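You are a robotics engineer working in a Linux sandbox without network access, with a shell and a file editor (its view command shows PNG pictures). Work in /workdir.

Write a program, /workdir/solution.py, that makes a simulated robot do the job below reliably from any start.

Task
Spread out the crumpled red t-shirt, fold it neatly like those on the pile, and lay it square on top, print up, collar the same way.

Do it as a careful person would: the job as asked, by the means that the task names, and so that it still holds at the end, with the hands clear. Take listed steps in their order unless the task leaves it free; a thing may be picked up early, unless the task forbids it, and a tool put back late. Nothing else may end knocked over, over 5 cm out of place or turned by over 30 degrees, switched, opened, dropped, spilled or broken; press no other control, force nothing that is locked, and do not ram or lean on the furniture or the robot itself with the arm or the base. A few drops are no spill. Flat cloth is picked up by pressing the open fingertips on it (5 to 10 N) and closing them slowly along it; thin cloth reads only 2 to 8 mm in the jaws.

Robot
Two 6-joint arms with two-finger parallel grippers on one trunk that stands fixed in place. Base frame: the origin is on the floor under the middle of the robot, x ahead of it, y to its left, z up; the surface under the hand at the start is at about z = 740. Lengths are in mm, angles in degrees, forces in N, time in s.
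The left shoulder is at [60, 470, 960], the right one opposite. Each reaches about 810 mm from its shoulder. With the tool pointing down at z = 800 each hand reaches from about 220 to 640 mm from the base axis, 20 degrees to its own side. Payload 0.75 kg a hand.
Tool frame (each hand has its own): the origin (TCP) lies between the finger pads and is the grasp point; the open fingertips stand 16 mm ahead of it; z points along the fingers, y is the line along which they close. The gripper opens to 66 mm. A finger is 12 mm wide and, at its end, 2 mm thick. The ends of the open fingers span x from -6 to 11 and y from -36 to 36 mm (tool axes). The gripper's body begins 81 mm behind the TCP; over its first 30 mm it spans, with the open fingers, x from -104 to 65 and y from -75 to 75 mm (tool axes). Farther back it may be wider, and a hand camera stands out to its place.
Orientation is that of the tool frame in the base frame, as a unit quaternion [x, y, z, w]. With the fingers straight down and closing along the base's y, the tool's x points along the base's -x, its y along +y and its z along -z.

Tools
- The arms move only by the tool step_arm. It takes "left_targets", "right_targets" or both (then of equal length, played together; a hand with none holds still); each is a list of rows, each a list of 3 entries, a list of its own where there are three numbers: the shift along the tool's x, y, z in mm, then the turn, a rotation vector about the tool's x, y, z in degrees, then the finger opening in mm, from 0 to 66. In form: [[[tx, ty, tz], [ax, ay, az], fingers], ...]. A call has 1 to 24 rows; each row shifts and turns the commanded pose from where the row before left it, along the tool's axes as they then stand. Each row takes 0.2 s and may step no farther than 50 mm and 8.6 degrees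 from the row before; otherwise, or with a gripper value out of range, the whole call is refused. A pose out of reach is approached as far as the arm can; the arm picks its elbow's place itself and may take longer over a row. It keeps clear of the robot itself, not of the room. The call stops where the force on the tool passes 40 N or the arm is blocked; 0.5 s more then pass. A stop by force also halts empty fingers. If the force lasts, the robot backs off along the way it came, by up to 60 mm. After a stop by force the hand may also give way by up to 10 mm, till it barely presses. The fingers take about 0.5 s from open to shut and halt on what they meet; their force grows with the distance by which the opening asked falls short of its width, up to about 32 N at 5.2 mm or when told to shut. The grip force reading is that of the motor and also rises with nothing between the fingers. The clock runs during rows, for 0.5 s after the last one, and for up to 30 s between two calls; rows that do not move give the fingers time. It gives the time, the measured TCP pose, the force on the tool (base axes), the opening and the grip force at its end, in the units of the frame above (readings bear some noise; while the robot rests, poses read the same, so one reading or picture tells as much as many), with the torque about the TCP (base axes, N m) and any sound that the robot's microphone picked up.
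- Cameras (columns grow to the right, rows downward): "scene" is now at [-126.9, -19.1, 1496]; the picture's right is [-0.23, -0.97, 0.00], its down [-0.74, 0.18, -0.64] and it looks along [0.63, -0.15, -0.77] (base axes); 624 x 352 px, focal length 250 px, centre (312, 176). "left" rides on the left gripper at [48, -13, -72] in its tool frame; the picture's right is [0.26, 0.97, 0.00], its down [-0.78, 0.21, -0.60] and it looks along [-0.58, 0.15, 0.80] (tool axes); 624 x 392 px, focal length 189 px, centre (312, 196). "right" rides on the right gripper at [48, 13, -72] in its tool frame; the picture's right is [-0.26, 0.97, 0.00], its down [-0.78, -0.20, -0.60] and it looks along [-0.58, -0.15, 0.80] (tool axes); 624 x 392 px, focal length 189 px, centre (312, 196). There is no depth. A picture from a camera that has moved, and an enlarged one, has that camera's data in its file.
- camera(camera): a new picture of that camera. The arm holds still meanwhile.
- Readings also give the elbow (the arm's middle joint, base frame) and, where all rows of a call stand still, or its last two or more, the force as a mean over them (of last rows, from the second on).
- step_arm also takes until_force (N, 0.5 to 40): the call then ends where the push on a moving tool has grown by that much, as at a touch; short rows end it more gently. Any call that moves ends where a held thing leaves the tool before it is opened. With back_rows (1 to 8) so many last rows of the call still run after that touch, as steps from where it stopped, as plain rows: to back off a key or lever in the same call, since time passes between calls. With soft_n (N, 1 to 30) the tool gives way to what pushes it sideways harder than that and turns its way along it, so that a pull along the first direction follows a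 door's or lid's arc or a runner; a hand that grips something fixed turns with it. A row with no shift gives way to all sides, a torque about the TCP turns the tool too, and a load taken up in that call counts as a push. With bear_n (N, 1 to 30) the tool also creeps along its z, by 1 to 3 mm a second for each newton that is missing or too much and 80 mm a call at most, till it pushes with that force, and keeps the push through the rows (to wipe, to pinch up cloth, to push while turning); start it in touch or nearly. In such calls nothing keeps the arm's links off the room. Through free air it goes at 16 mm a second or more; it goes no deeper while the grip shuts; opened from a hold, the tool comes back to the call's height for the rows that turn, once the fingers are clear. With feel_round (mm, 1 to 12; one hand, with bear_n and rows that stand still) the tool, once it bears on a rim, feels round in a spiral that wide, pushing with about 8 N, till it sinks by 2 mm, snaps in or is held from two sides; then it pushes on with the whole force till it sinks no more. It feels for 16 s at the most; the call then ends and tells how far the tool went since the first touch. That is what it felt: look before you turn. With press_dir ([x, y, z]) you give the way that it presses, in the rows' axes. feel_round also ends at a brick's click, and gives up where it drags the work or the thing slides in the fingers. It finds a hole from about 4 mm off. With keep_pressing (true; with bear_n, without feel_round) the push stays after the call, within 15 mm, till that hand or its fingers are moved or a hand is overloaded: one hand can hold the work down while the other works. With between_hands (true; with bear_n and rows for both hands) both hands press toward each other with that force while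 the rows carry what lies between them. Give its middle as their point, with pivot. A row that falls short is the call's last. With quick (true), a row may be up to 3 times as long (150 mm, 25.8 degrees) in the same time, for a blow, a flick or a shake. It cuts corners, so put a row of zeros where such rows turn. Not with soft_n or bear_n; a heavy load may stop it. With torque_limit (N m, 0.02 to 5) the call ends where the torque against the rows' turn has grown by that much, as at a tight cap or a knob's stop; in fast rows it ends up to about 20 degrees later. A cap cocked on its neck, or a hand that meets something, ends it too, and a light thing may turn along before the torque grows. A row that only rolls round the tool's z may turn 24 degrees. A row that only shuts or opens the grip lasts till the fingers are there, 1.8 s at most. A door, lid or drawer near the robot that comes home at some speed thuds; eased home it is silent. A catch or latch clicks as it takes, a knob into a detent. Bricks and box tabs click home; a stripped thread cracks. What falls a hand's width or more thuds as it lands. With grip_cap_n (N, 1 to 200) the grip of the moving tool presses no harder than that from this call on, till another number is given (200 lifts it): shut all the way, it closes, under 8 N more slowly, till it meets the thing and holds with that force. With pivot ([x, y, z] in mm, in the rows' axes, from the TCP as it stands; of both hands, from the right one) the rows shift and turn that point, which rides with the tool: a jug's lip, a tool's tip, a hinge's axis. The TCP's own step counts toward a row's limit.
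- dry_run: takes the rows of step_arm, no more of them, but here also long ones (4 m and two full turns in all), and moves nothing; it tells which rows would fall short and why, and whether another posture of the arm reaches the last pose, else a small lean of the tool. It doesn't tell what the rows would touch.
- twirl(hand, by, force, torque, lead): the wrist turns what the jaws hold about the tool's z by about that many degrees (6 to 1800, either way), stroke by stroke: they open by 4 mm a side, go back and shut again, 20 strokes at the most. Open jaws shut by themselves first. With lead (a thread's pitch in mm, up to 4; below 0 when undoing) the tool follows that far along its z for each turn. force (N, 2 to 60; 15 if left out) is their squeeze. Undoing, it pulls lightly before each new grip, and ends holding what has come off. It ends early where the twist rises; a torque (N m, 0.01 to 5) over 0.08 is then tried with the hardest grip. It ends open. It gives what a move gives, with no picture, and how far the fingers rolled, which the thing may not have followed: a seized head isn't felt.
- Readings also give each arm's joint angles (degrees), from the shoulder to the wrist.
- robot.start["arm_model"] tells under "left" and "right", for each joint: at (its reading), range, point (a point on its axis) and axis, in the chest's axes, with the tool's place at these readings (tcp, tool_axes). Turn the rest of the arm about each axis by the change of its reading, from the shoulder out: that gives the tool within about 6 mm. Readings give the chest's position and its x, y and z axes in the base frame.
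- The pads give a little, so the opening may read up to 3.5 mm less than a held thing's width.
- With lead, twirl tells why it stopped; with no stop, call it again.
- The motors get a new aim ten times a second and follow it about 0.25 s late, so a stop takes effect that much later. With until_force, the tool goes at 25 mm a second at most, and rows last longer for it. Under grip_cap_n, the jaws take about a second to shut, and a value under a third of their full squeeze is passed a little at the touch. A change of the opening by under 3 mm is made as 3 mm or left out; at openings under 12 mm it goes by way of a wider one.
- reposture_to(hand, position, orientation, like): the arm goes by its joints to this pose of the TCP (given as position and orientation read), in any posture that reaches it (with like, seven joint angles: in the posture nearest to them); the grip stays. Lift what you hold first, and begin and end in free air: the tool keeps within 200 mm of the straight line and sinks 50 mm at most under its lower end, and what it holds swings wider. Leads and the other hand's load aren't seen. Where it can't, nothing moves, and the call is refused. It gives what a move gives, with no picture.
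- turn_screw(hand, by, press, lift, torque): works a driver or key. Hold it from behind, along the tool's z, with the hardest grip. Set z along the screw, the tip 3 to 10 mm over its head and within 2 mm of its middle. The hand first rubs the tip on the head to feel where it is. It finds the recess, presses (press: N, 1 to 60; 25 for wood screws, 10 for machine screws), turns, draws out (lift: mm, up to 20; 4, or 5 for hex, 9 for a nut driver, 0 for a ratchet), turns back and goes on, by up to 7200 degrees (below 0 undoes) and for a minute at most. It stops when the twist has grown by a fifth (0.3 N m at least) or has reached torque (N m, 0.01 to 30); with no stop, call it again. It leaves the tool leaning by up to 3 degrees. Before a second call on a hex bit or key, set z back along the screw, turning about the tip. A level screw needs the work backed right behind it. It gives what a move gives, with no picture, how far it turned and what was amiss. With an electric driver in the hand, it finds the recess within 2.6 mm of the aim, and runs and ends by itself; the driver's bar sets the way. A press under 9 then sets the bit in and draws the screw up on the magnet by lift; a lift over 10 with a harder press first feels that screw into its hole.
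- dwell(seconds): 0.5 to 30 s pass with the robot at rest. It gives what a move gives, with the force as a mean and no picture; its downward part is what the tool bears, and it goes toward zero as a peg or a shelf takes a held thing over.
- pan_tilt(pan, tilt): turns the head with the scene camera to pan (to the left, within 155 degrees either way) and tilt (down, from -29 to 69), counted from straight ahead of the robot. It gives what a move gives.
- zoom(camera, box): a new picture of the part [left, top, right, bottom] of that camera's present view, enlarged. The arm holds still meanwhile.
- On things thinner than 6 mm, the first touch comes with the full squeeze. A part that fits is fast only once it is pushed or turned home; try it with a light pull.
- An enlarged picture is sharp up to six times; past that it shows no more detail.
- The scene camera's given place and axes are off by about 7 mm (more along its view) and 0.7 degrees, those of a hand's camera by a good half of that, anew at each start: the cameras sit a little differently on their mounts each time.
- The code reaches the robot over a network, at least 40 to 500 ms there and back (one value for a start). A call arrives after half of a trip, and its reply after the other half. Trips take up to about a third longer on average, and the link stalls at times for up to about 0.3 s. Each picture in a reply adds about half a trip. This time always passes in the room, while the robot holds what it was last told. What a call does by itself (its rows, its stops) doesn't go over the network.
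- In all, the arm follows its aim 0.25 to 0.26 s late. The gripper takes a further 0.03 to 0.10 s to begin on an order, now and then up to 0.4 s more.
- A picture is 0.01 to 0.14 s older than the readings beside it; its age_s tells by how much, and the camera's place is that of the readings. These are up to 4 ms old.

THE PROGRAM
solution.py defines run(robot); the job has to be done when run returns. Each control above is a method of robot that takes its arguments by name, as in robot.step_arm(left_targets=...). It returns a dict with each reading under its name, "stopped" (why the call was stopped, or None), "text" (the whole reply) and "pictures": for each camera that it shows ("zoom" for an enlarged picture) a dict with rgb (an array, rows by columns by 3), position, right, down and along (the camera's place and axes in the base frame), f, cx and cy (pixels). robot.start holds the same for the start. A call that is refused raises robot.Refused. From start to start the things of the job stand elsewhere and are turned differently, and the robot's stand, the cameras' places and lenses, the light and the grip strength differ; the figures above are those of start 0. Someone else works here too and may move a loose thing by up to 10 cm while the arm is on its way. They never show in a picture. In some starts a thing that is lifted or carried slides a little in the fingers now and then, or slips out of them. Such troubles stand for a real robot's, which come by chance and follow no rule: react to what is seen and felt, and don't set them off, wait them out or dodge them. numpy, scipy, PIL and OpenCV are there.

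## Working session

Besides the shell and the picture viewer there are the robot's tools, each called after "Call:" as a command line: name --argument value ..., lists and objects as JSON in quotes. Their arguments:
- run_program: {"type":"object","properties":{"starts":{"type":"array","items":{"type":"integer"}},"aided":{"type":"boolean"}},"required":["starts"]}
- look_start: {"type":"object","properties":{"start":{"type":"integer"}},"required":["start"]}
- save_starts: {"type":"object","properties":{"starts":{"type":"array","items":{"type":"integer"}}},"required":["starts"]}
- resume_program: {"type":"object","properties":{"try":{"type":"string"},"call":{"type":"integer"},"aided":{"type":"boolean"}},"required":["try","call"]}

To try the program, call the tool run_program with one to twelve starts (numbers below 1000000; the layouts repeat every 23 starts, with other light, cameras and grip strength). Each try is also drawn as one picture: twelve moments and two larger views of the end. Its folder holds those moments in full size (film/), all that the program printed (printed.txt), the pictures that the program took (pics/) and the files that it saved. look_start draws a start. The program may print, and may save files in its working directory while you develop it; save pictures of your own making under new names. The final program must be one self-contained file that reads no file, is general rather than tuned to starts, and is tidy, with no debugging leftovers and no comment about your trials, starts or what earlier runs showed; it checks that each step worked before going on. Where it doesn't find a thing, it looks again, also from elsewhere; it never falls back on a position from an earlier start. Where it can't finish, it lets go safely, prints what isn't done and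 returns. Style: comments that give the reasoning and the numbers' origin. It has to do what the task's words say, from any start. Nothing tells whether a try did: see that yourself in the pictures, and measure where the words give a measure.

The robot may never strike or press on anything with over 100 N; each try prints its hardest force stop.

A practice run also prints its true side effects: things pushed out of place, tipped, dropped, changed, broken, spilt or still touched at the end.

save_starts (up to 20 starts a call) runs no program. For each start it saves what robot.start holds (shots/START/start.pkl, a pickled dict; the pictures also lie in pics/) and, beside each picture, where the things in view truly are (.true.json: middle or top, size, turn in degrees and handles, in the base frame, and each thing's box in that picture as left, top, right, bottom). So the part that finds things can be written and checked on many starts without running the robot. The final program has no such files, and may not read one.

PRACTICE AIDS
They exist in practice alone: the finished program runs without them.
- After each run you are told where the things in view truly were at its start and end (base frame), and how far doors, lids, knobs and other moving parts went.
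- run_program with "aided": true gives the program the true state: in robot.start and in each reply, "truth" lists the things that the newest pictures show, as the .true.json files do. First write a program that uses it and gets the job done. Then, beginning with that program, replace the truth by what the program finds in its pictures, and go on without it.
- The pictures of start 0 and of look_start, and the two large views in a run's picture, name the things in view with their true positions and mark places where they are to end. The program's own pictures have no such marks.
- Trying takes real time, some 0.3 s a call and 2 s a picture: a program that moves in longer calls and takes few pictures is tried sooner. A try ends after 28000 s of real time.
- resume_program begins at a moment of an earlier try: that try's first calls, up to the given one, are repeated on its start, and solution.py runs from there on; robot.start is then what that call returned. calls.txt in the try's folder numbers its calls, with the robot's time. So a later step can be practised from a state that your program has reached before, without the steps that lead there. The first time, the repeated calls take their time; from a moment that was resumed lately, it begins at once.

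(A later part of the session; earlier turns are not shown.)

```bash
cd /workdir && sed -n 1,420p src/c_job.py
```

```text
# ---------------------------------------------------------------- looking and handling

WORK_BOX = [200, -270, TABLE], [740, 380, TABLE + 20]
PILE_BOX = [190, -560, TABLE], [640, -110, PILE_TOP + 30]
WHOLE_BOX = [190, -560, TABLE], [790, 520, PILE_TOP]


class Worker:
    """The robot's eye and hands, and what it can do with cloth."""

    def __init__(self, robot):
        self.robot, self.arms = robot, Arms(robot)
        self.fix = Rot.identity()
        self.view = None

    def turn_head(self, pan=0, tilt=45):
        self.robot.pan_tilt(pan=pan, tilt=tilt)
        self.view = Picture(self.robot.camera(camera='scene')['pictures']['scene'])

    def zoom(self, low, high):
        """An enlarged picture of the box between two corners."""
        pixels = self.view.project(np.array(np.meshgrid(*zip(low, high))).reshape(3, -1).T)
        size = vec(self.view.rgb.shape[1::-1])
        box = vec(np.clip(pixels.min(0), 0, size - 20), np.clip(pixels.max(0), 20, size))
        return Picture(self.robot.zoom(camera='scene', box=box.astype(int).tolist())['pictures']['zoom'], self.fix)

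    def search(self, what, find, box):
        """What find makes of a picture of the box; failing that, of the whole table with the head turned about."""
        found = find(self.zoom(*box))
        if found is None:
            for pan, tilt in ((0, 45), (-25, 52), (25, 52), (0, 62)):
                self.turn_head(pan, tilt)
                found = find(self.zoom(*WHOLE_BOX))
                if found is not None:
                    break
            self.turn_head()
        if found is None:
            raise Setback('%s is not in sight' % what)
        return found

    def find_shirt(self, height=TABLE + 4, box=WORK_BOX):
        def find(picture):
            sight = Sight(picture, height)
            return sight if area(sight.mask) > 0.1 * FLAT_AREA and not sight.cut_off else None

        return self.search('the red shirt', find, box)

    def glance(self, height=TABLE + 4):
        """As much of the shirt as shows past the hands."""
        sight = Sight(self.zoom(*WORK_BOX), height)
        if not sight.mask.any():
            raise Setback('the red shirt is hidden')
        return sight

    def calibrate(self):
        """Make the scene camera and the hands agree, by showing it the shut fingertips from the side."""
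        arms = self.arms
        box = [250, -230, TABLE], [640, 230, TABLE + 100]
        empty = self.zoom(*box)
        shown = []
        for x in (310, 560, 400, 480):
            arms.move(*({hand: Goal(vec(x, 80 * SIDE[hand], z), attitude(-80 * SIDE[hand], 42), 0) for hand in HANDS}
                        for z in (870, 835)))
            picture = self.zoom(*box)
            for hand in HANDS:
                pixel = find_fingertip(picture, empty, arms.tip(hand), arms.rot(hand))
                if pixel is not None:
                    shown.append((hand, arms.tip(hand) - picture.place, picture.ray(pixel)))
            if all(sum(whose == hand for whose, _, _ in shown) >= 2 for hand in HANDS):
                break
        if {whose for whose, _, _ in shown} == set(HANDS):
            # What the hands have in common is the camera's error; what is left over is each hand's own.
            self.fix = Rot.align_vectors([sum(unit(read) for _, read, _ in shown)], [sum(ray for _, _, ray in shown)])[0]
            for hand in HANDS:
                rays = [(read, self.fix.apply(ray)) for whose, read, ray in shown if whose == hand]
                arms.correct(hand, np.mean([ray * read[2] / ray[2] - read for read, ray in rays], 0))
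        LOG('calibrated', len(shown), self.fix.as_rotvec(degrees=True).round(2), {h: b.round() for h, b in arms.bias.items()})  #DEV
        self.step_aside()

    def step_aside(self, *hands):
        """Up and apart first: hands that lean toward each other would meet if they were set upright there."""
        tips = {hand: self.arms.asked[hand].tip for hand in hands or HANDS}
        self.arms.move({hand: Goal(tip + [0, 0, np.clip(830 - tip[2], 0, 90)]) for hand, tip in tips.items()},
                       {hand: Goal(vec(tip[0], tip[1] + 60 * SIDE[hand], max(tip[2], 890))) for hand, tip in tips.items()},
                       {hand: self.arms.aside(hand) for hand in tips})

    def pinch(self, goals, sight, gap=36, inward=0, thick=3):
        """Pinch the cloth at each hand's goal; a hand that comes up empty tries again further into the cloth."""
        arms = self.arms
        if any(goal is None for goal in goals.values()):
            raise Spoilt('a hand does not reach the place to pinch')
        for attempt in range(3):
            arms.move({hand: Goal(goal.tip + [0, 0, 100], goal.rot, gap) for hand, goal in goals.items()},
                      {hand: Goal(goal.tip + [0, 0, 45 + (gap > 60) * 15]) for hand, goal in goals.items()})
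            if attempt == 0 and area(opened(self.glance().mask & (sight.depth < -14), 3)) > 900:
                raise Setback('the shirt has been moved')
            self.press_and_shut(goals, gap, inward, thick)
            goals = {hand: goal._replace(tip=goal.tip + vec(8 * sight.inward(goal.tip[:2]), 0))
                     for hand, goal in goals.items() if not arms.holds(hand)}
            if not goals:
                return
        raise Setback('the fingers get no hold of the cloth')

    def press_and_shut(self, goals, gap, inward, thick):
        """Press the open fingertips with about 7 N on cloth so thick and shut them, moving inward by so much meanwhile."""
        arms = self.arms
        # Of jaws that lean sideways one finger touches first, and the hand has to sink by as much while they shut.
        sink = {hand: abs(goal.rot.apply([0, gap / 2, 0])[2]) for hand, goal in goals.items()}
        # The joints' lag and friction stay as they are for as long as the hands go on sinking.
        friction = {hand: arms.upward_force(hand) for hand in goals}
        give = {hand: arms.give(hand) for hand in goals}
        arms.move({hand: Goal(goal.tip - arms.lag(hand) + [0, 0, sink[hand] + thick - 3 * give[hand]]) for hand, goal in goals.items()},
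                  step=25)
        for _ in range(4):
            push = {hand: arms.upward_force(hand) - friction[hand] for hand in goals}
            deeper = {hand: arms.asked[hand].tip - [0, 0, np.clip((7 - push[hand]) * give[hand] + 2 * (push[hand] < 2), -3, 12)]
                      for hand in goals}
            if min(push.values()) > 2.5:
                break
            arms.move({hand: Goal(tip) for hand, tip in deeper.items()})
        wait = {hand: Goal() for hand in goals}
        arms.move({hand: Goal(tip) for hand, tip in deeper.items()},
                  {hand: Goal(tip - [0, inward * SIDE[hand], sink[hand] + 1], gap=0) for hand, tip in deeper.items()}, wait)
        for _ in range(2):       # the jaws begin late at times, and creep through a thick bunch
            if not all(arms.has_shut(hand) for hand in goals):
                arms.move(wait)

    def carry(self, *ways, step=45):
        self.arms.move(*ways, step=step)
        for hand in ways[-1]:
            if not self.arms.holds(hand):
                raise Setback('the cloth has slipped from the %s hand' % hand)

    def steer(self, *ways, step=35):
        """Carry through the ways one by one, each time allowing for the lag that the one before ended with."""
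        for way in ways:
            self.carry({hand: goal._replace(tip=goal.tip - np.clip(self.arms.lag(hand), -25, 25)) for hand, goal in way.items()},
                       step=step)

    def turn_over(self, paths, drop):
        """Carry each hand's pinch along an arc from one point to another, ending drop above the table."""
        def at(hand, angle):
            (begin, end), part = paths[hand], (1 - np.cos(angle)) / 2
            # A little flatter than a half circle, so that the flap never gets taut and pulls at the rest.
            height = max(0.34 * np.linalg.norm(end - begin), 30) * np.sin(angle) + drop * angle / np.pi
            return Goal(vec(begin + part * (end - begin), TABLE + height), self.arms.asked[hand].rot)

        self.carry(*({hand: at(hand, angle) for hand in paths} for angle in np.linspace(0, np.pi, 7)[1:]), step=35)

    def let_go(self, *hands):
        self.arms.move({hand: Goal(gap=30) for hand in hands})
        self.step_aside(*hands)

    def wipe_off(self, wipes):
        """Let go on the move: the cloth's end stands upright in the jaws, and the trailing finger lays it flat."""
        tips = {hand: self.arms.asked[hand].tip for hand in wipes}
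        self.arms.move(*({hand: Goal(tips[hand] + vec(part * wipes[hand], up), gap=24) for hand in wipes}
                         for part, up in ((0.05, 0), (0.2, 0), (0.55, 0), (1, 0), (1.1, 40))))
        self.step_aside(*wipes)


def pair(x, y, z, span, square=False):
    """Both hands abreast in the air, span apart; if square, closing along x and leaning straight ahead."""
    def goal(hand, ahead):
        tip = [ahead, y + SIDE[hand] * span / 2, z]
        return in_air(hand, tip, -90 * SIDE[hand], toward=0) if square else in_air(hand, tip)

    reached = min(goal(hand, x).tip[0] for hand in HANDS)
    return {hand: goal(hand, reached) for hand in HANDS}


def facing(frame, span, v, z, yaw):
    """Both hands side by side over a frame that heads away from the robot, each turned by yaw toward the other."""
    return {hand: in_air(hand, vec(frame.place(SIDE[hand] * span / 2, v), z), frame.heading - yaw * SIDE[hand],
                         lean=22, toward=frame.heading - 0.8 * yaw * SIDE[hand]) for hand in HANDS}


def astride(frame, span, v, z):
    """Both hands at the sides of such a frame, closing across it; leaning apart keeps their 150 mm rails clear."""
    return {hand: Goal(vec(frame.place(SIDE[hand] * span / 2, v), z), attitude(frame.heading, lean, frame.heading - 40 * SIDE[hand]))
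            for hand, lean in ((LEFT, 32), (RIGHT, 26))}


# ---------------------------------------------------------------- the job

GRIP_U, GRIP_V = 146, 372            # where the shoulders are pinched: by the seams, 18 mm inside their edge
FOLD = 86                            # the side folds' distance from the middle line; they end up some 5 mm wider
ROOM = PILE_SIZE[0] / 2 + 12 + CUFF_HIGH[0]     # from the pile's middle to that of a spread shirt beside it


class Job(Worker):
    def __init__(self, robot):
        super().__init__(robot)
        self.home = self.pile = None     # the pile's frame where it belongs, and where it was last seen
        self.near = self.middle = 0      # where the table begins in x, and the y along which the work is done
        self.line = None                 # the shirt's frame: from the middle of its hem toward the robot
        self.length = 0                  # of the shirt with its sides folded in
        self.laid = False                # whether the shirt has been put on the pile
        self.restarts = 0

    def demand(self, met, what):
        """Begin anew if the shirt is not as it should be; after two new beginnings, make the best of it."""
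        LOG('demand', what, met)  #DEV
        if not met and self.restarts < 2:
            raise Spoilt(what)

    def prepare(self):
        self.turn_head()
        self.step_aside()
        self.calibrate()
        self.near = find_near_edge(self.find_shirt())
        self.home = self.look_at_pile()
        LOG('pile', self.pile.origin, self.pile.heading, 'near', self.near); dump(self)  #DEV

    # ------------------------------------------------------------ the pile

    def look_at_pile(self, pushed=False):
        before = self.pile
        if self.laid:
            self.pile = fit_box(self.find_shirt(PILE_TOP + 14, PILE_BOX).mask, self.pile.heading, 3)[0]
        else:
            self.pile = self.search('the pile', find_pile, PILE_BOX)
        if before and not pushed and np.linalg.norm(self.pile.origin - before.origin) > 40:
            # Someone else has moved it, so its place has moved too.
            self.home = Frame(self.home.origin + self.pile.origin - before.origin, self.home.heading)
        LOG('pile at', self.pile.origin.round(), round(self.pile.heading))  #DEV
        return self.pile

    def move_pile(self, goal, slack):
        """Slide the pile sideways till it is within slack of a frame: both open fingers push low on its bottom shirt."""
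        arms, short = self.arms, 0
        for attempt in range(3):
            pile = self.pile
            miss = pile.local(goal.origin)[0]
            if abs(miss) < slack and abs(wrap(goal.heading - pile.heading)) < 20:
                return
            sign = np.sign(miss)
            short = np.clip(miss, -25, 25) + short if attempt and miss * short >= 0 else 0

            def at(frame, clear, z):
                point = frame.place(-sign * (NEAT_SIZE[0] / 2 + clear), 0)
                return {RIGHT: Goal(vec(point, z), attitude(frame.heading + 90 * sign, 35), 66)}

            arms.move(at(pile, 35, 900), at(pile, 35, TABLE + 32))
            z = TABLE + 9 - arms.lag(RIGHT)[2]
            end = Frame(goal.place(short, 0), goal.heading)
            try:
                # The arm sinks by the joints' friction once it moves sideways, so it is sent a little higher.
                arms.move(at(pile, 35, z), at(pile, 7, z + 6), at(end, 0, z + 8), at(end, 0, z + 8), at(end, 30, z + 16), step=16)
                arms.move(at(end, 42, 900), {RIGHT: arms.aside(RIGHT)})
            except Setback:
                self.step_aside(RIGHT)
            self.look_at_pile(pushed=True)

    def make_room(self):
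        """Both arms reach best at y = 0, so the pile has to stand a sleeve's length to the right of that."""
        self.look_at_pile()
        if self.pile.origin[1] > 12 - ROOM:
            self.move_pile(Frame([self.home.origin[0], min(self.home.origin[1], -ROOM)], self.home.heading), 12)
        self.middle = max(self.pile.origin[1] + ROOM, 0)

    # ------------------------------------------------------------ spreading out

    def spread_out(self):
        """Work on the shirt till it lies flat and print down, with its collar toward the robot.

        Whatever trails when the shirt is laid down comes to lie flat, and gives the holds for the next lay.
        """
        self.make_room()
        lays = 0
        for _ in range(8):
            sight = self.find_shirt()
            seams = sight.find_seams()
            LOG('spread', seams and {h: p.round() for h, p in seams.items()}, 'area', round(area(sight.mask) / FLAT_AREA, 2), 'print', area(sight.printed))  #DEV
            if seams and area(sight.printed) > 600:
                # Print up. Taken by a sleeve with the hand from the other side, it comes out the other way round.
                tips = {hand: 1.4 * seams[OTHER[hand]] - 0.4 * seams[hand] for hand in HANDS}
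                hand = min(HANDS, key=lambda each: np.linalg.norm(tips[each] - SHOULDER[each][:2]))
                self.shake_out(sight, hand, self.nearest_reached(hand, sight, tips[hand]))
                lays = 0
            elif seams and self.lies_flat(sight, seams, lenient=lays >= 2):
                return
            elif seams and lays < 3 and all(self.shoulder_goals(sight, seams).values()):
                self.lay_by_shoulders(sight, seams)
                lays += 1
            else:
                self.shake_out(sight, *self.sharpest_corner(sight))
                lays = 0
        raise Setback('the shirt does not come to lie flat')

    def lies_flat(self, sight, seams, lenient=True):
        """Whether the shirt lies straight in its place and shows all its length and width; notes its middle line."""
        body, yoke = sight.fit(BODY, 22), yoke_frame(seams)
        neck = sight.settle(yoke, YOKE, slop=4).place(0, 418)
        low = sight.sides(body, (40, 70, 100))
        line = self.line = Frame(sight.edge(low.mean(0), unit(low.mean(0) - neck)), bearing(neck - low.mean(0)))
        u, v = line.local(outline(sight.mask)).T
        shown = area(sight.mask) / FLAT_AREA, v.max(), np.linalg.norm(low[0] - low[1]), min(u.max(), -u.min())
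        amiss = (line.place(0, 200)[1] - self.middle, *wrap(vec(180, body.heading, yoke.heading) - line.heading))
        LOG('line', line.origin.round(), round(line.heading, 1), 'shown', np.round(shown, 2), 'amiss', np.round(amiss, 1))  #DEV
        least, most = ((0.86, 400, 280, 195), (50, 13, 7, 10)) if lenient else ((0.92, 412, 295, 215), (40, 9, 4, 7))
        return np.all(np.greater(shown, least)) and np.all(np.abs(amiss) < most)

    def nearest_reached(self, hand, sight, point):
        """The point just inside the shirt's outline that is nearest to this one, of those that the hand reaches."""
        edge = outline(sight.mask)
        for each in edge[np.argsort(np.linalg.norm(edge - point, axis=1))][::4]:
            if on_table(hand, each):
                return each + 14 * sight.inward(each)
        raise Setback('the shirt is out of reach')

    def sharpest_corner(self, sight):
        """A hand and the point for it to pinch: folds are round, so a sharp corner is likely the shirt's own."""
        edge = outline(sight.mask)
        cloth = sight.mask.astype(np.float32)
        blunt = np.mean([at_points(cv2.filter2D(cloth, -1, disc(r) / disc(r).sum()), edge) for r in (6, 10, 16, 25)], 0)
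        # The pile hides the table for 60 mm behind it, and the fingers need room beside it.
        free = (abs(self.pile.local(edge) - [0, 25]) > NEAT_SIZE / 2 + [35, 60]).any(1) & (edge[:, 0] > self.near)
        for hand in HANDS if edge[:, 1].mean() > -130 else HANDS[::-1]:
            for index in np.argsort(blunt + np.linalg.norm(edge - SHOULDER[hand][:2], axis=1) / 8000)[:len(edge) // 2]:
                point = edge[index] + 14 * sight.inward(edge[index])
                if free[index] and on_table(hand, point):
                    return hand, point
        raise Setback('the shirt is out of reach')

    def shake_out(self, sight, hand, point):
        """Lay the shirt out by the diagonal that begins at this point."""
        self.pinch({hand: on_table(hand, point)}, sight)
        side, other = SIDE[hand], OTHER[hand]
        x, y = max(365, self.near + 110), -45 if hand == LEFT else 90
        # The diagonal is 520 long: at 560 over the table all hangs free. Lowered sideways, the lowest end trails.
        self.carry({hand: in_air(hand, vec(point, TABLE + 150))}, {hand: in_air(hand, [x, y, TABLE + 560])})
        self.carry({hand: in_air(hand, [x, y + 50 * side, TABLE + 530])}, {hand: in_air(hand, [x, y + 220 * side, TABLE + 370])})
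        sight = self.glance()
        edge = outline(sight.mask)
        edge = edge[np.linalg.norm(edge - edge[np.argmin(edge[:, 1] * side)], axis=1) < 160]
        # Of that end the far side is taken, which the camera sees without the hanging part in the way.
        outward = direction(-50 * side)
        self.pinch({other: on_table(other, edge[np.argmax(edge @ outward)] - 14 * outward)}, sight)
        y = self.middle + 30
        span = self.stretch(y)
        # The shirt now hangs 300 deep. Laid away from the robot, its neck trails and comes to lie print down.
        self.carry(*(pair(x, y, TABLE + up, span) for x, up in ((325, 365), (355, 335), (580, 85), (620, 25))))
        self.let_go(*HANDS)

    def stretch(self, y):
        """Raise both hands and part them till the cloth between them is nearly straight; gives their distance."""
        x = 520
        span = np.linalg.norm(self.arms.tip(LEFT) - self.arms.tip(RIGHT))
        self.carry(pair(450, y, 1090, span - 20), pair(x, y, 1140, span))
        zs, ys = np.meshgrid(np.arange(1220, 700, -CELL), np.arange(-300, 420, CELL), indexing='ij')
        for _ in range(2):
            upright = self.zoom([x, -250, TABLE], [x, 380, 1200]).sample(np.dstack([np.full_like(ys, x), ys, zs]))
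            mask = largest(opened(is_red(upright), 1))
            between = (abs(ys[0] - y) < span / 8) & mask.any(0)
            if not between.any():
                raise Setback('the shirt is not seen hanging')
            sag = np.mean([self.arms.tip(hand)[2] for hand in HANDS]) - np.median(zs[mask.argmax(0), 0][between])
            slack = 8 * max(sag, 0) ** 2 / (3 * span)     # a parabola's length beyond its chord
            LOG('span', span, 'sag', sag, 'slack', slack)  #DEV
            if slack < 12 or span >= 490:
                break
            span = min(span + 0.9 * slack, 490)
            self.carry(pair(x, y, 1140, span))
        return span

    @staticmethod
    def shoulder_goals(sight, seams):
        """Each hand's goal at a shoulder, closing along the shirt."""
        yoke = yoke_frame(seams)
        return {hand: on_table(hand, sight.within(seams[hand] + (GRIP_V - SEAM[1]) * yoke.axes[1], 15), yoke.heading + 90 * SIDE[hand])
                for hand in HANDS}

    def lay_by_shoulders(self, sight, seams):
        """Hang the shirt from its shoulders and lay it toward the robot, so that the hem trails flat."""
        goals = self.shoulder_goals(sight, seams)
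        self.pinch(goals, sight, 40)
        end = max(self.near + 50, 296)       # the collar stands 55 beyond the pinches and has to land on the table

        def at(ahead, up, lean=0):
            hands = pair(end + ahead, self.middle, TABLE + up, 2 * GRIP_U + 8, square=True)
            return {hand: goal._replace(rot=attitude(-90 * SIDE[hand], lean, 180)) if lean else goal for hand, goal in hands.items()}

        self.carry({hand: Goal(goal.tip + [20, 0, 120]) for hand, goal in goals.items()}, at(150, GRIP_V + 52))
        SNAP(self, (400, -250, 740), (500, 380, 1200))  #DEV
        # Turning back without a pause swings the hem out behind, so that it does not roll under as it lands.
        # At the end the fingers point at the robot, which holds the collar up till it is let go.
        self.carry(at(GRIP_V, GRIP_V + 24), at(GRIP_V - 50, GRIP_V - 41), at(150, 135, 5), at(60, 50, 25), at(20, 24, 32), at(0, 15, 32))
        SNAP(self, *WORK_BOX)  #DEV
        self.let_go(*HANDS)

    # ------------------------------------------------------------ folding

    def fold_sleeves(self):
        """Carry each sleeve's tip across the back till its shoulder is folded at FOLD; the side comes along."""
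        sight = self.find_shirt()
        seams = sight.find_seams()
        if not (seams and self.lies_flat(sight, seams)):
            raise Spoilt('the shirt does not lie flat')
        line = self.line
        edge = line.local(outline(sight.mask))
        # The line heads for the robot, so the left hand's side is that of negative u.
        tips = {hand: edge[np.argmax(edge @ [-SIDE[hand], 0.15])] + [20 * SIDE[hand], -3] for hand in HANDS}
        self.pinch({hand: on_table(hand, line.place(*tips[hand]), line.heading + 180) for hand in HANDS}, sight, 40)
        for hand, lowest in zip(HANDS, (17, 23)):      # any lower, the fingers drag the layers beneath along
            (u, v), sign = tips[hand], -SIDE[hand]
            outward = sign * line.axes[0]
            # The tip's mirror image, less the 25 mm that the jaws gather; 18 toward the collar keeps the side straight.
            self.turn_over({hand: (line.place(u, v), line.place(sign * (2 * FOLD + 25) - u, v + 18))}, lowest + 20)
            left, right = line.local(self.glance(TABLE + 8).sides(line, range(330, 385, 10)))[::-1, 0]
            # The first fold pulls the whole shirt 4 mm its way; the second has to give the right width.
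            excess = 4 - left - FOLD if hand == LEFT else right - left - 2 * FOLD
            more = np.clip(2 * excess, -10, 60)
            LOG('fold at', left, right, 'more', more)  #DEV
            place = self.arms.asked[hand].tip[:2] - more * outward + 4 * line.axes[1]
            self.carry({hand: Goal(vec(place + 0.25 * more * outward, TABLE + lowest + 14))}, {hand: Goal(vec(place, TABLE + lowest))}, step=25)
            self.wipe_off({hand: -38 * outward})
```

```bash
cd /workdir && sed -n 420,620p src/c_job.py; cat src/dev_log.py; cat exp/full.py; cat build.sh final.sh; cat exp/e36.py
```

```text
    def look_at_strip(self):
        """The shirt with its sides folded in, and its outline in the frame of its middle line."""
        sight = self.find_shirt(TABLE + 8)
        top, low = (sight.sides(self.line, vs).mean(0) for vs in ((300, 330, 360), (60, 100, 140)))
        self.line = Frame(sight.edge(low, unit(low - top)), bearing(top - low))
        edge = self.line.local(outline(sight.mask))
        strip(sight, self.line); LOG('strip', self.line.origin.round(), round(self.line.heading, 1), 'length', edge[:, 1].max().round(), 'top', abs(edge[edge[:, 1] > 200, 0]).max().round(), 'all', abs(edge[:, 0]).max().round())  #DEV
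        if edge[:, 1].max() < 360 or abs(edge[edge[:, 1] > 200, 0]).max() > 125:
            raise Spoilt('the sides are not folded in')
        return sight, edge

    def tuck_hem(self):
        """The sleeves' pull fades toward the hem and leaves it too wide: bring its flaps further in.

        The hands take turns, as their rails would meet over the middle.
        """
        sight, edge = self.look_at_strip()
        for hand, allowed in ((LEFT, 98), (RIGHT, 98), (LEFT, 103), (RIGHT, 103)):
            line, sign, hem = self.line, -SIDE[hand], edge[edge[:, 1] < 85]
            width, v = hem[np.argmax(sign * hem[:, 0])] * [sign, 1]
            LOG('hem', hand, width, v)  #DEV
            if width > 118:
                # The corner has been dragged along the table, not turned over. Its place is nearer the hem.
                corner = line.place(sign * width, v)
                begin, v = line.local(corner + 16 * sight.inward(corner)) * [sign, 1]
                end, down, yaw, wipe = 48, 18, line.heading + 180, 28
            elif width > allowed:
                # A narrow flap lies on top: it is taken by its middle, and its edge follows after 22 mm.
                begin, v = width - 0.6 * (HEM[0] - width), 42
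                end, down, yaw, wipe = max(begin - (width - FOLD - 4) - 22, 22), 0, line.heading + 90 * SIDE[hand], 0
            else:
                continue
            path = [self.reached_along(hand, line, sign * u, max(each, 20)) for u, each in ((begin, v), (end, v - down))]
            self.pinch({hand: on_table(hand, path[0], yaw)}, sight, 30)
            self.turn_over({hand: path}, 14)
            self.wipe_off({hand: -sign * wipe * line.axes[0]})
            sight, edge = self.look_at_strip()

    @staticmethod
    def reached_along(hand, line, u, v):
        """The place at u and v of the middle line's frame, moved toward the robot as far as the hand's reach asks."""
        places = line.place(u, v + np.arange(0, 80, 4))
        return next((place for place in places if on_table(hand, place)), places[-1])

    def fold_in_half(self):
        """Bring the shoulders over the hem, and so far beyond it that the packet is as long as those on the pile."""
        sight, edge = self.look_at_strip()
        self.demand(abs(edge[:, 0]).max() < 108, 'the sides are not folded in neatly')
        line = self.line
        # Pinch 16 mm inside each corner of the shoulders, clear of the stiff neckband.
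        points = {hand: sight.edge(side + 16 * SIDE[hand] * line.axes[0], line.axes[1]) - 16 * line.axes[1]
                  for hand, side in zip(HANDS, sight.sides(line, range(335, 375, 8))[::-1])}
        # The fingers close across the corner, and point at the robot so far that the rails clear its plate.
        short = max(max(250, self.near + 12) - min(point[0] for point in points.values()), 0)
        points = {hand: point - short * line.axes[1] for hand, point in points.items()}
        self.pinch({hand: on_table(hand, points[hand], line.heading + 55 * SIDE[hand], 28) for hand in HANDS}, sight, 35, thick=8)
        span = np.linalg.norm(points[LEFT] - points[RIGHT])
        here = Frame((points[LEFT] + points[RIGHT]) / 2, line.heading + 180)
        self.length = here.local(line.origin)[1] + 16 + short
        # The hem has to come to x = 575 for the hands to reach past it; lifting alone draws it in by 30.
        back = np.clip(line.origin[0] - 605, 0, here.origin[0] - 210)
        self.carry(facing(here, span - 12, -0.3 * back, TABLE + 80, 120), facing(here, span - 14, -back, TABLE + 125, 112))
        sight = self.glance(TABLE + 6)
        aside, hem = here.local(sight.edge(sight.sides(line, (150, 170, 190)).mean(0), here.axes[1]))
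        there = Frame(here.place(aside, 0), here.heading)
        # The top half gets half of what the shoulders pass the hem by; the bend and the hem's sliding along take 20.
        end = hem + np.clip(2 * (NEAT_SIZE[1] - 12) + 5 - self.length, 15, 90) - short
        LOG('length', self.length, 'back', back, 'hem', there.place(0, hem), 'end', there.place(0, end))  #DEV
        # Lower than 110 the sleeves drag and bunch up; much higher they swing out sideways. The way down is an
        # arc about the fold, since a top half that still slid forward would take the bottom half along.
        for ahead, up, yaw in ((0.75 * (end + back), 118, 102), (170, 126, 88), (66, 122, 74), (34, 85, 66), (13, 50, 60), (0, 21, 60)):
            self.steer(facing(there, span - 2, end - ahead, TABLE + up, yaw))
        self.wipe_off({hand: 38 * here.axes[1] + 6 * SIDE[hand] * here.axes[0] for hand in HANDS})

    # ------------------------------------------------------------ onto the pile

    def look_at_packet(self):
        sight = self.find_shirt(TABLE + 13)
        packet, size = fit_box(sight.mask, self.line.heading + 180, 3)
        LOG('packet', packet.origin.round(), round(packet.heading, 1), size.round(), 'out', sticks_out(sight.mask, packet, size), 'print', area(sight.printed))  #DEV
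        if abs(size - NEAT_SIZE).max() > 55 or area(sight.printed) < 1500:
            raise Spoilt('the shirt is not folded in half')
        self.demand(abs(size - NEAT_SIZE).max() < 25 and sticks_out(sight.mask, packet, size) < 15, 'the packet is not neat')
        return sight, packet, size

    def lay_on_pile(self):
        """Carry the packet by both sides of its open end, through all layers, and lay it away from the robot."""
        _, packet, size = self.look_at_packet()
        self.look_at_pile()
        # The pile comes as near as leaves 35 mm for a finger beside the packet. The farther out it stands, the
        # more it is turned, which keeps it in the left hand's reach.
        heading = np.interp(self.pile.origin[0], [320, 470], [-2, 20])
        y = packet.origin[1] - size[0] / 2 - 35 - Frame([0, 0], heading + 5).place(*NEAT_SIZE / 2)[1]
        x = self.pile.origin[0] - (y - self.pile.origin[1]) * np.tan(np.radians(heading + self.pile.heading) / 2)
        self.move_pile(Frame([x, y], heading), 22)
        sight, packet, size = self.look_at_packet()
        # The hem lies under the shoulders: the bend takes 32 of the length, and the pinch stays 25 short of the hem.
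        tail = np.clip(self.length - 32 - size[1] - 25, 95, size[1] - 40)
        grip = tail - size[1] / 2
        span = size[0] - 58
        LOG('tail', tail, 'grip', packet.place(0, grip), 'span', span)  #DEV
        self.pinch(astride(packet, span + 16, grip, TABLE), sight, 66, inward=8, thick=8)
        clear = PILE_TOP + tail + 40
        self.carry(*(astride(packet, span - 6, grip - back, z) for back, z in ((10, TABLE + 70), (60, TABLE + 150), (90, clear))), step=30)
        pile = self.pile = find_pile(self.zoom(*PILE_BOX)) or self.pile
        LOG('pile at', self.pile.origin.round(), round(self.pile.heading))  #DEV
        end = grip - 6                   # the tail does not lie out fully, so the packet ends up this much farther
        self.steer(*(astride(pile, span - 8 * back, end - back * tail, z) for back, z in
                     ((0.97, clear), (0.92, PILE_TOP + tail), (0.45, PILE_TOP + 0.7 * tail), (0.06, PILE_TOP + 50), (0, PILE_TOP + 14))),
                   step=30)
        LOG('at', [vec(pile.local(self.arms.tip(h)[:2]), self.arms.tip(h)[2] - PILE_TOP).round() for h in HANDS], 'end', end)  #DEV
        self.laid = True
        self.wipe_off({hand: 30 * SIDE[hand] * pile.axes[0] for hand in HANDS})

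    def check_on_pile(self):
        """What is amiss with the shirt on the pile, if anything."""
        sight = self.find_shirt(PILE_TOP + 14, PILE_BOX)
        packet, size = fit_box(sight.mask, self.pile.heading, 3)
        edges = abs(self.pile.local(packet.origin)) + abs(size - NEAT_SIZE) / 2
        LOG('on pile', self.pile.local(packet.origin).round(), round(wrap(packet.heading - self.pile.heading), 1), size.round(), 'out', sticks_out(sight.mask, packet, size))  #DEV
        if edges.max() > 25 or abs(wrap(packet.heading - self.pile.heading)) > 12:
            return 'the shirt does not lie square on the pile'
        if abs(size - NEAT_SIZE).max() > 25 or sticks_out(sight.mask, packet, size) > 15:
            return 'the shirt on the pile is not folded neatly'
        return None

    # ------------------------------------------------------------ the whole

    def set_down(self):
        """Lower what is still held onto the middle of the table, and clear the hands."""
        arms = self.arms
        holding = [hand for hand in HANDS if arms.holds(hand) and arms.tip(hand)[2] > TABLE + 70]
        empty = [hand for hand in HANDS if hand not in holding]
        if empty:
            self.let_go(*empty)
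        if holding:
            span = np.linalg.norm(arms.tip(LEFT) - arms.tip(RIGHT)) * (len(holding) - 1)
            high = max(TABLE + 250, *(arms.tip(hand)[2] for hand in holding))
            arms.move(*({hand: Goal(vec(x, self.middle + 30 + SIDE[hand] * span / 2, z)) for hand in holding}
                        for x, z in ((520, high), (480, TABLE + 170), (self.near + 110, TABLE + 40))))
            self.let_go(*holding)

    def attempt(self, step):
        """Run a step; after a setback, clear the hands and give the setback."""
        try:
            step()
            return None
        except (Setback, self.robot.Refused) as setback:
            print('%s: %s' % (step.__name__, setback))
            LOG('SETBACK', step.__name__, setback)  #DEV
            for _ in range(2):
                with suppress(Setback, self.robot.Refused):
                    self.set_down()
                    break
            return setback

    def finish(self):
        """Put the pile back in its place and say how the job stands."""
        amiss = self.check_on_pile() if self.laid else 'the shirt is not folded and on the pile'
        if not self.laid:
            with suppress(Setback):
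                self.look_at_pile()
        self.move_pile(self.home, 22)
        print('Not done: %s.' % amiss if amiss else 'The shirt lies folded on the pile.')
        if np.linalg.norm(self.pile.origin - self.home.origin) > 50:
            print('Not done: the pile is not back in its place.')

    def do(self):
        steps = [self.prepare, self.spread_out, self.fold_sleeves, self.tuck_hem, self.fold_in_half, self.lay_on_pile]
        stage = setbacks = 0
        while stage < len(steps) and setbacks < 8 and not self.laid:
            setback = self.attempt(steps[stage])
            setbacks += setback is not None
            if setback is None:
                stage += 1
            elif isinstance(setback, Spoilt):
                stage, self.restarts = 1, self.restarts + (stage > 1)
        if self.home is None or (self.attempt(self.finish) and self.attempt(self.finish)):
            print('Not done: the job could not be finished.')


def run(robot):
    Job(robot).do()


# ---- dev logging
import time as _time, pickle as _pickle, os as _os
_T=[_time.time()]
def LOG(*a):
    with open('log.txt','a') as f: print(*a,file=f)
class Spy:
    def __init__(s,robot): s.r=robot; s.start=robot.start; s.Refused=robot.Refused; s.n=0; s.clock=robot.start['clock']; s.limit=s.clock+290; s.truth(robot.start)
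    def truth(s,r):
        for t in r.get('truth') or []:
            if 'own_corners' in t: s.shirt=t; LOG('     truth',np.array(t['own_corners']).astype(int).tolist(),'neck',np.array(t['neck']).astype(int).tolist(),'open',t['lies_open'],'top',t['top_z'],'corners',np.array(t['corners']).astype(int).tolist())
            if t['name']=='folded green t-shirt' and t['centre'][2]>785: s.pile=t
    def __getattr__(s,name):
        def call(**kw):
            import sys
            if s.clock>s.limit: raise SystemError('dev time limit')
            r=getattr(s.r,name)(**kw); s.n+=1; s.clock=r.get('clock') or s.clock
            fr=sys._getframe(1); who=[]
            while fr and len(who)<2:
                if fr.f_code.co_name not in('play','move','run','<module>'): who.append(fr.f_code.co_name)
                fr=fr.f_back
            line=f"{s.n} t={r.get('clock','')} real={_time.time()-_T[0]:.0f} {name} {'<'.join(who)}"; _T[0]=_time.time()
            if name=='step_arm':
                for h in HANDS:
                    if h+'_targets' in kw:
                        tip=np.array(r[h+'_position'])+Rot.from_quat(r[h+'_orientation']).apply(TIP)
                        line+=f" | {h[0]} {tip.round().astype(int).tolist()} F{np.round(r[h+'_contact_force']).astype(int).tolist()} gap {r[h+'_finger_gap']}/{r[h+'_grip_force']:.0f}"
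                extra=[l for l in r['text'].split('\n') if not l.startswith(('left_','right_','chest','head','clock','stops so far','left joints','right joints'))]
                if extra or r['stopped']: line+=f"\n    !! {r['stopped']} {extra}"
            LOG(line); s.truth(r); return r
        return call
def dump(j): _pickle.dump(dict(fix=j.fix.as_rotvec(),bias=j.arms.bias,pile=(j.pile.origin,j.pile.heading),near=j.near,middle=j.middle,view=j.view.__dict__),open('state.pkl','wb'))
def restore(robot,run):
    import glob
    d=_pickle.load(open(glob.glob('/workdir/runs/'+run+'*/state.pkl')[0],'rb')); j=Job(robot)
    j.fix=Rot.from_rotvec(d['fix']); j.home=j.pile=Frame(*d['pile']); j.near=d['near']; j.middle=d['middle']; j.view=Picture.__new__(Picture); j.view.__dict__=d['view']
    for h in HANDS: j.arms.correct(h,d['bias'][h])
    dump(j); return j
def variant():
    import fcntl
    with open('/workdir/exp/queue','r+') as f:
        fcntl.flock(f,fcntl.LOCK_EX); L=f.read().strip().split('\n'); f.seek(0); f.truncate(); f.write('\n'.join(L[1:]+L[:1])+'\n')
    LOG('variant',L[0]); print(L[0]); return eval('dict('+L[0]+')')
def SNAP(j,low=(200,-520,740),high=(620,200,1050)): j.zoom(low,high)
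def strip(s,f,vs=range(20,420,55)): LOG('   widths',[(v,)+tuple(round(f.local(s.edge(f.place(0,v),sg*f.axes[0]))[0]) for sg in(-1,1)) for v in vs])
def run(robot):
    robot=Spy(robot); j=Job(robot); j.restarts=2
    try: j.do()
    except SystemError as e: print(e)
#!/bin/bash
cd /workdir; cat src/[a-c]_*.py src/dev_log.py exp/$1.py > solution.py; python -m py_compile solution.py
#!/bin/bash
cd /workdir; cat src/[a-c]_*.py | grep -v '#DEV$' > solution.py; python -m py_compile solution.py
def drape(self, at, drop, way, end):
    self.carry(at(450, drop + 60), *(at(end - way * back, up) for back, up in ((drop + 8, drop + 32), (drop - 42, drop - 33), (60, 50), (20, 20), (0, 10))))
def flip_by_hem(self):
    sight=self.find_shirt(); corners=self.hem_corners(sight)
    hem = Frame((corners[LEFT] + corners[RIGHT]) / 2, bearing(corners[LEFT] - corners[RIGHT]) - 90)
    points = {hand: corners[hand] - [13 * SIDE[hand], 14] @ hem.axes for hand in HANDS}
    self.pinch({hand: on_table(hand, points[hand], hem.heading - 25 * SIDE[hand]) for hand in HANDS}, sight, 30)
    def at(x, height):
        return {hand: in_air(hand, [x, self.middle + SIDE[hand] * 132, TABLE + height], -25 * SIDE[hand]) for hand in HANDS}
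    self.arms.move({hand: Goal(vec(points[hand] - [40, 0], TABLE + 110)) for hand in HANDS})
    drape(self,at,418,-1,max(255,self.near-5)+20)
    self.wipe_off({hand: vec(-18, 10 * SIDE[hand]) for hand in HANDS})
def fold_under(self, hand, top=86, low=84):
    sight=self.find_shirt(); line=self.line; sign=SIDE[hand]; other=OTHER[hand]
    strip(sight,line)
    far=line.local(sight.edge(line.place(sign*top,300),line.axes[1]))[1]-14
    far=next(v for v in far-np.arange(0,90,3) if on_table(hand,line.place(sign*top,v)))
    near=line.local(sight.edge(line.place(sign*low,100),-line.axes[1]))[1]+12
    near=next(v for v in near+np.arange(0,90,3) if line.place(sign*low,v)[0]>max(258,self.near+10))
    points={hand:line.place(sign*top,far),other:line.place(sign*low,near)}
    LOG('under',hand,far,near,points)
    self.pinch({h:on_table(h,points[h],line.heading) for h in HANDS},sight,36)
    out=sign*line.axes[0]
    def at(back,up): return {h:Goal(vec(points[h]-back*out,TABLE+up),self.arms.asked[h].rot) for h in HANDS}
    way=[at(*a) for a in ((25,50),(150,172),(62,62),(32,22),(16,9))]
    self.carry(*way[:2]); SNAP(self,*WORK_BOX)
    self.carry(*way[2:],step=35); SNAP(self,*WORK_BOX)
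    self.wipe_off({h:25*out for h in HANDS})
def half_under(self):
    sight=self.find_shirt(TABLE+8)
    top, low = (sight.sides(self.line, vs).mean(0) for vs in ((300, 330, 360), (60, 100, 140)))
    line=self.line = Frame(sight.edge(low, unit(low - top)), bearing(top - low)); strip(sight,line)
    length=np.mean([line.local(sight.edge(line.place(u,300),line.axes[1]))[1] for u in (-72,72)])
    v=length-222
    sides=sight.sides(line,(v-15,v,v+15)); span=np.linalg.norm(sides[0]-sides[1])-32
    here=Frame(sides.mean(0),line.heading); LOG('half',length,v,span,here.origin,here.heading)
    self.pinch({h:on_table(h,here.place(SIDE[h]*span/2,0),line.heading-100*SIDE[h],22) for h in HANDS},sight,40)
    self.carry(facing(here,span-8,25,TABLE+50,95),facing(here,span-12,v-20,TABLE+v+5,85)); SNAP(self,*WORK_BOX)
    self.steer(*(facing(here,span-4,b,TABLE+up,yaw) for b,up,yaw in ((v-70,v-55,90),(62,62,95),(32,26,100),(16,14,100)))); SNAP(self,*WORK_BOX)
    self.wipe_off({h:-28*here.axes[1] for h in HANDS})
    self.length=length; self.line=Frame(line.origin,line.heading+180)
def run(robot):
    robot=Spy(robot); j=restore(robot,'032_start7'); j.restarts=2
    robot.step_arm(grip_cap_n=200,left_targets=[[[0,0,0],[0,0,0],40]],right_targets=[[[0,0,0],[0,0,0],40]]); j.make_room()
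    flip_by_hem(j)
    j.lies_flat(j.find_shirt(),Frame([268,j.middle],0))
    fold_under(j,RIGHT); fold_under(j,LEFT); half_under(j); j.look_at_packet()
```

```bash
cd /workdir; ls tools runs; cat tools/seams.py tools/see.py tools/looks.py tools/multi.py tools/log.sh
```

```text
runs:
002_start1
004_start0
005_start0
006_start0
006_start1
006_start2
007_start0
008_start0
009_start0
010_start0
010_start1
010_start2
010_start3
010_start4
010_start7
011_start7
012_start0
012_start21
012_start4
012_start9
013_start0
013_start21
013_start4
013_start9
014_start0
014_start4
015_start0
016_start0
017_start0
018_start0
019_start0
020_start0
021_start0
022_start0
023_start0
024_start0
025_start0
026_start0
027_start0
028_start0
029_start0
030_start0
031_start0
032_start6
032_start7
033_start7
034_start7
035_start7
036_start7
037_start10
037_start20
038_start14
038_start4
039_start0
040_start4
041_start22
041_start8

tools:
dry.py
dry2.py
fake.py
kin.py
lib.py
log.sh
looks.py
multi.py
orth.py
plan.py
seams.py
see.py
sheet.py
starts.py
vis.py
import sys; sys.path.insert(0,'/workdir/tools'); from looks import *
S.LOG=lambda *a: print('   ',*a,end='')
A=[]
for a in sys.argv[1:]:
    A+=[a] if ':' in a else [a+':'+n for n,l in pics(a,'^spread')]
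ims=[]
for a in A:
    p=pic(a); g=S.Sight(p); print(a,'area %.2f'%(S.area(g.mask)/S.FLAT_AREA),end=''); t=time.time(); m=g.find_seams(); b=g.fit(S.BODY,30); print('  body %.2f %d  %.1fs'%(g.matches(b)[S.BODY].mean(),b.heading,time.time()-t))
    c=Canvas(p,label=a,k=2.3,x1=760,y0=-280,y1=330)
    if m:
        for h,col in zip(S.HANDS,((0,255,0),(0,0,255))): c.dot(m[h],col,4)
    if g.matches(b)[S.BODY].mean()>.4:
        for e in b.place(*S.EDGE[::2].T): c.dot(e,(255,255,255),0)
    ims.append(c.im)
save('a',grid(ims,6))
# usage: see.py cols k RUN:PIC ... [box=x0,x1,y0,y1] [z=..]
import sys; sys.path.insert(0,'/workdir/tools'); from vis import *
A=[a for a in sys.argv[3:] if '=' not in a]; O=dict(a.split('=') for a in sys.argv[3:] if '=' in a)
x0,x1,y0,y1=eval(O.get('box','200,740,-280,330'))
save('a',grid([Canvas(pic(a),z=float(O.get('z',746)),label=a,k=float(sys.argv[2]),x0=x0,x1=x1,y0=y0,y1=y1).im for a in A],int(sys.argv[1])))
# usage: looks.py RUN cols pattern  -> pictures taken just before log lines that match
import sys; sys.path.insert(0,'/workdir/tools'); from vis import *
import re
S.LOG=lambda *a:0
def pics(run,pattern):
    d=glob.glob('/workdir/runs/'+run+'*')[0]; Z=sorted(f for f in os.listdir(d+'/pics') if f.endswith('zoom.png')); k=-1; out=[]
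    for l in open(d+'/log.txt'):
        if re.match(r'\d+ t=\S* real=\d+ zoom',l): k+=1
        if re.search(pattern,l) and k>=0: out.append((Z[k][:3],l.strip()))
    return out
if __name__=='__main__':
    run=sys.argv[1]; ims=[]; L=pics(run,sys.argv[3]); L=eval('L['+(sys.argv[4] if len(sys.argv)>4 else ':')+']')
    for n,l in L:
        p=pic(run+':'+n); g=S.Sight(p); c=Canvas(p,label=n+' '+l[:5],k=1.9,x1=760,y0=-300,y1=380)
        if l.startswith('spread'):
            m=g.find_seams()
            for h,col in zip(S.HANDS,((0,255,0),(0,0,255))):
                if m: c.dot(m[h],col,4)
        ims.append(c.im)
    save('a',grid(ims,int(sys.argv[2])))
import sys; sys.path.insert(0,'/workdir/tools')
from lib import *
# usage: multi.py cols scale RUN:from[:to] ...
ims=[]
for a in sys.argv[3:]:
    r,lo,hi=(a.split(':')+['999'])[:3]
    for f in sorted(glob.glob(f'/workdir/runs/{r}*/pics/*.png')):
        n=int(os.path.basename(f).split('_')[0])
        if int(lo)<=n<=int(hi) and n>0:
            im=cv2.imread(f)[...,::-1].copy(); cv2.putText(im,f'{r}:{n}',(4,20),0,0.7,(255,255,0),2); ims.append(im)
save('a',grid(ims,int(sys.argv[1]),float(sys.argv[2]))); print(len(ims))
#!/bin/bash
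# usage: log.sh run [from]
awk -v f=${2:-0} '/^[0-9]+ t=/{n=$1} n>=f' /workdir/runs/$1*/log.txt | sed 's/ corners.*//; s/step_arm //' | grep -v "zoom zoom" | awk '!(/truth/ && $0==p){print} /truth/{p=$0}' | cut -c1-230
```

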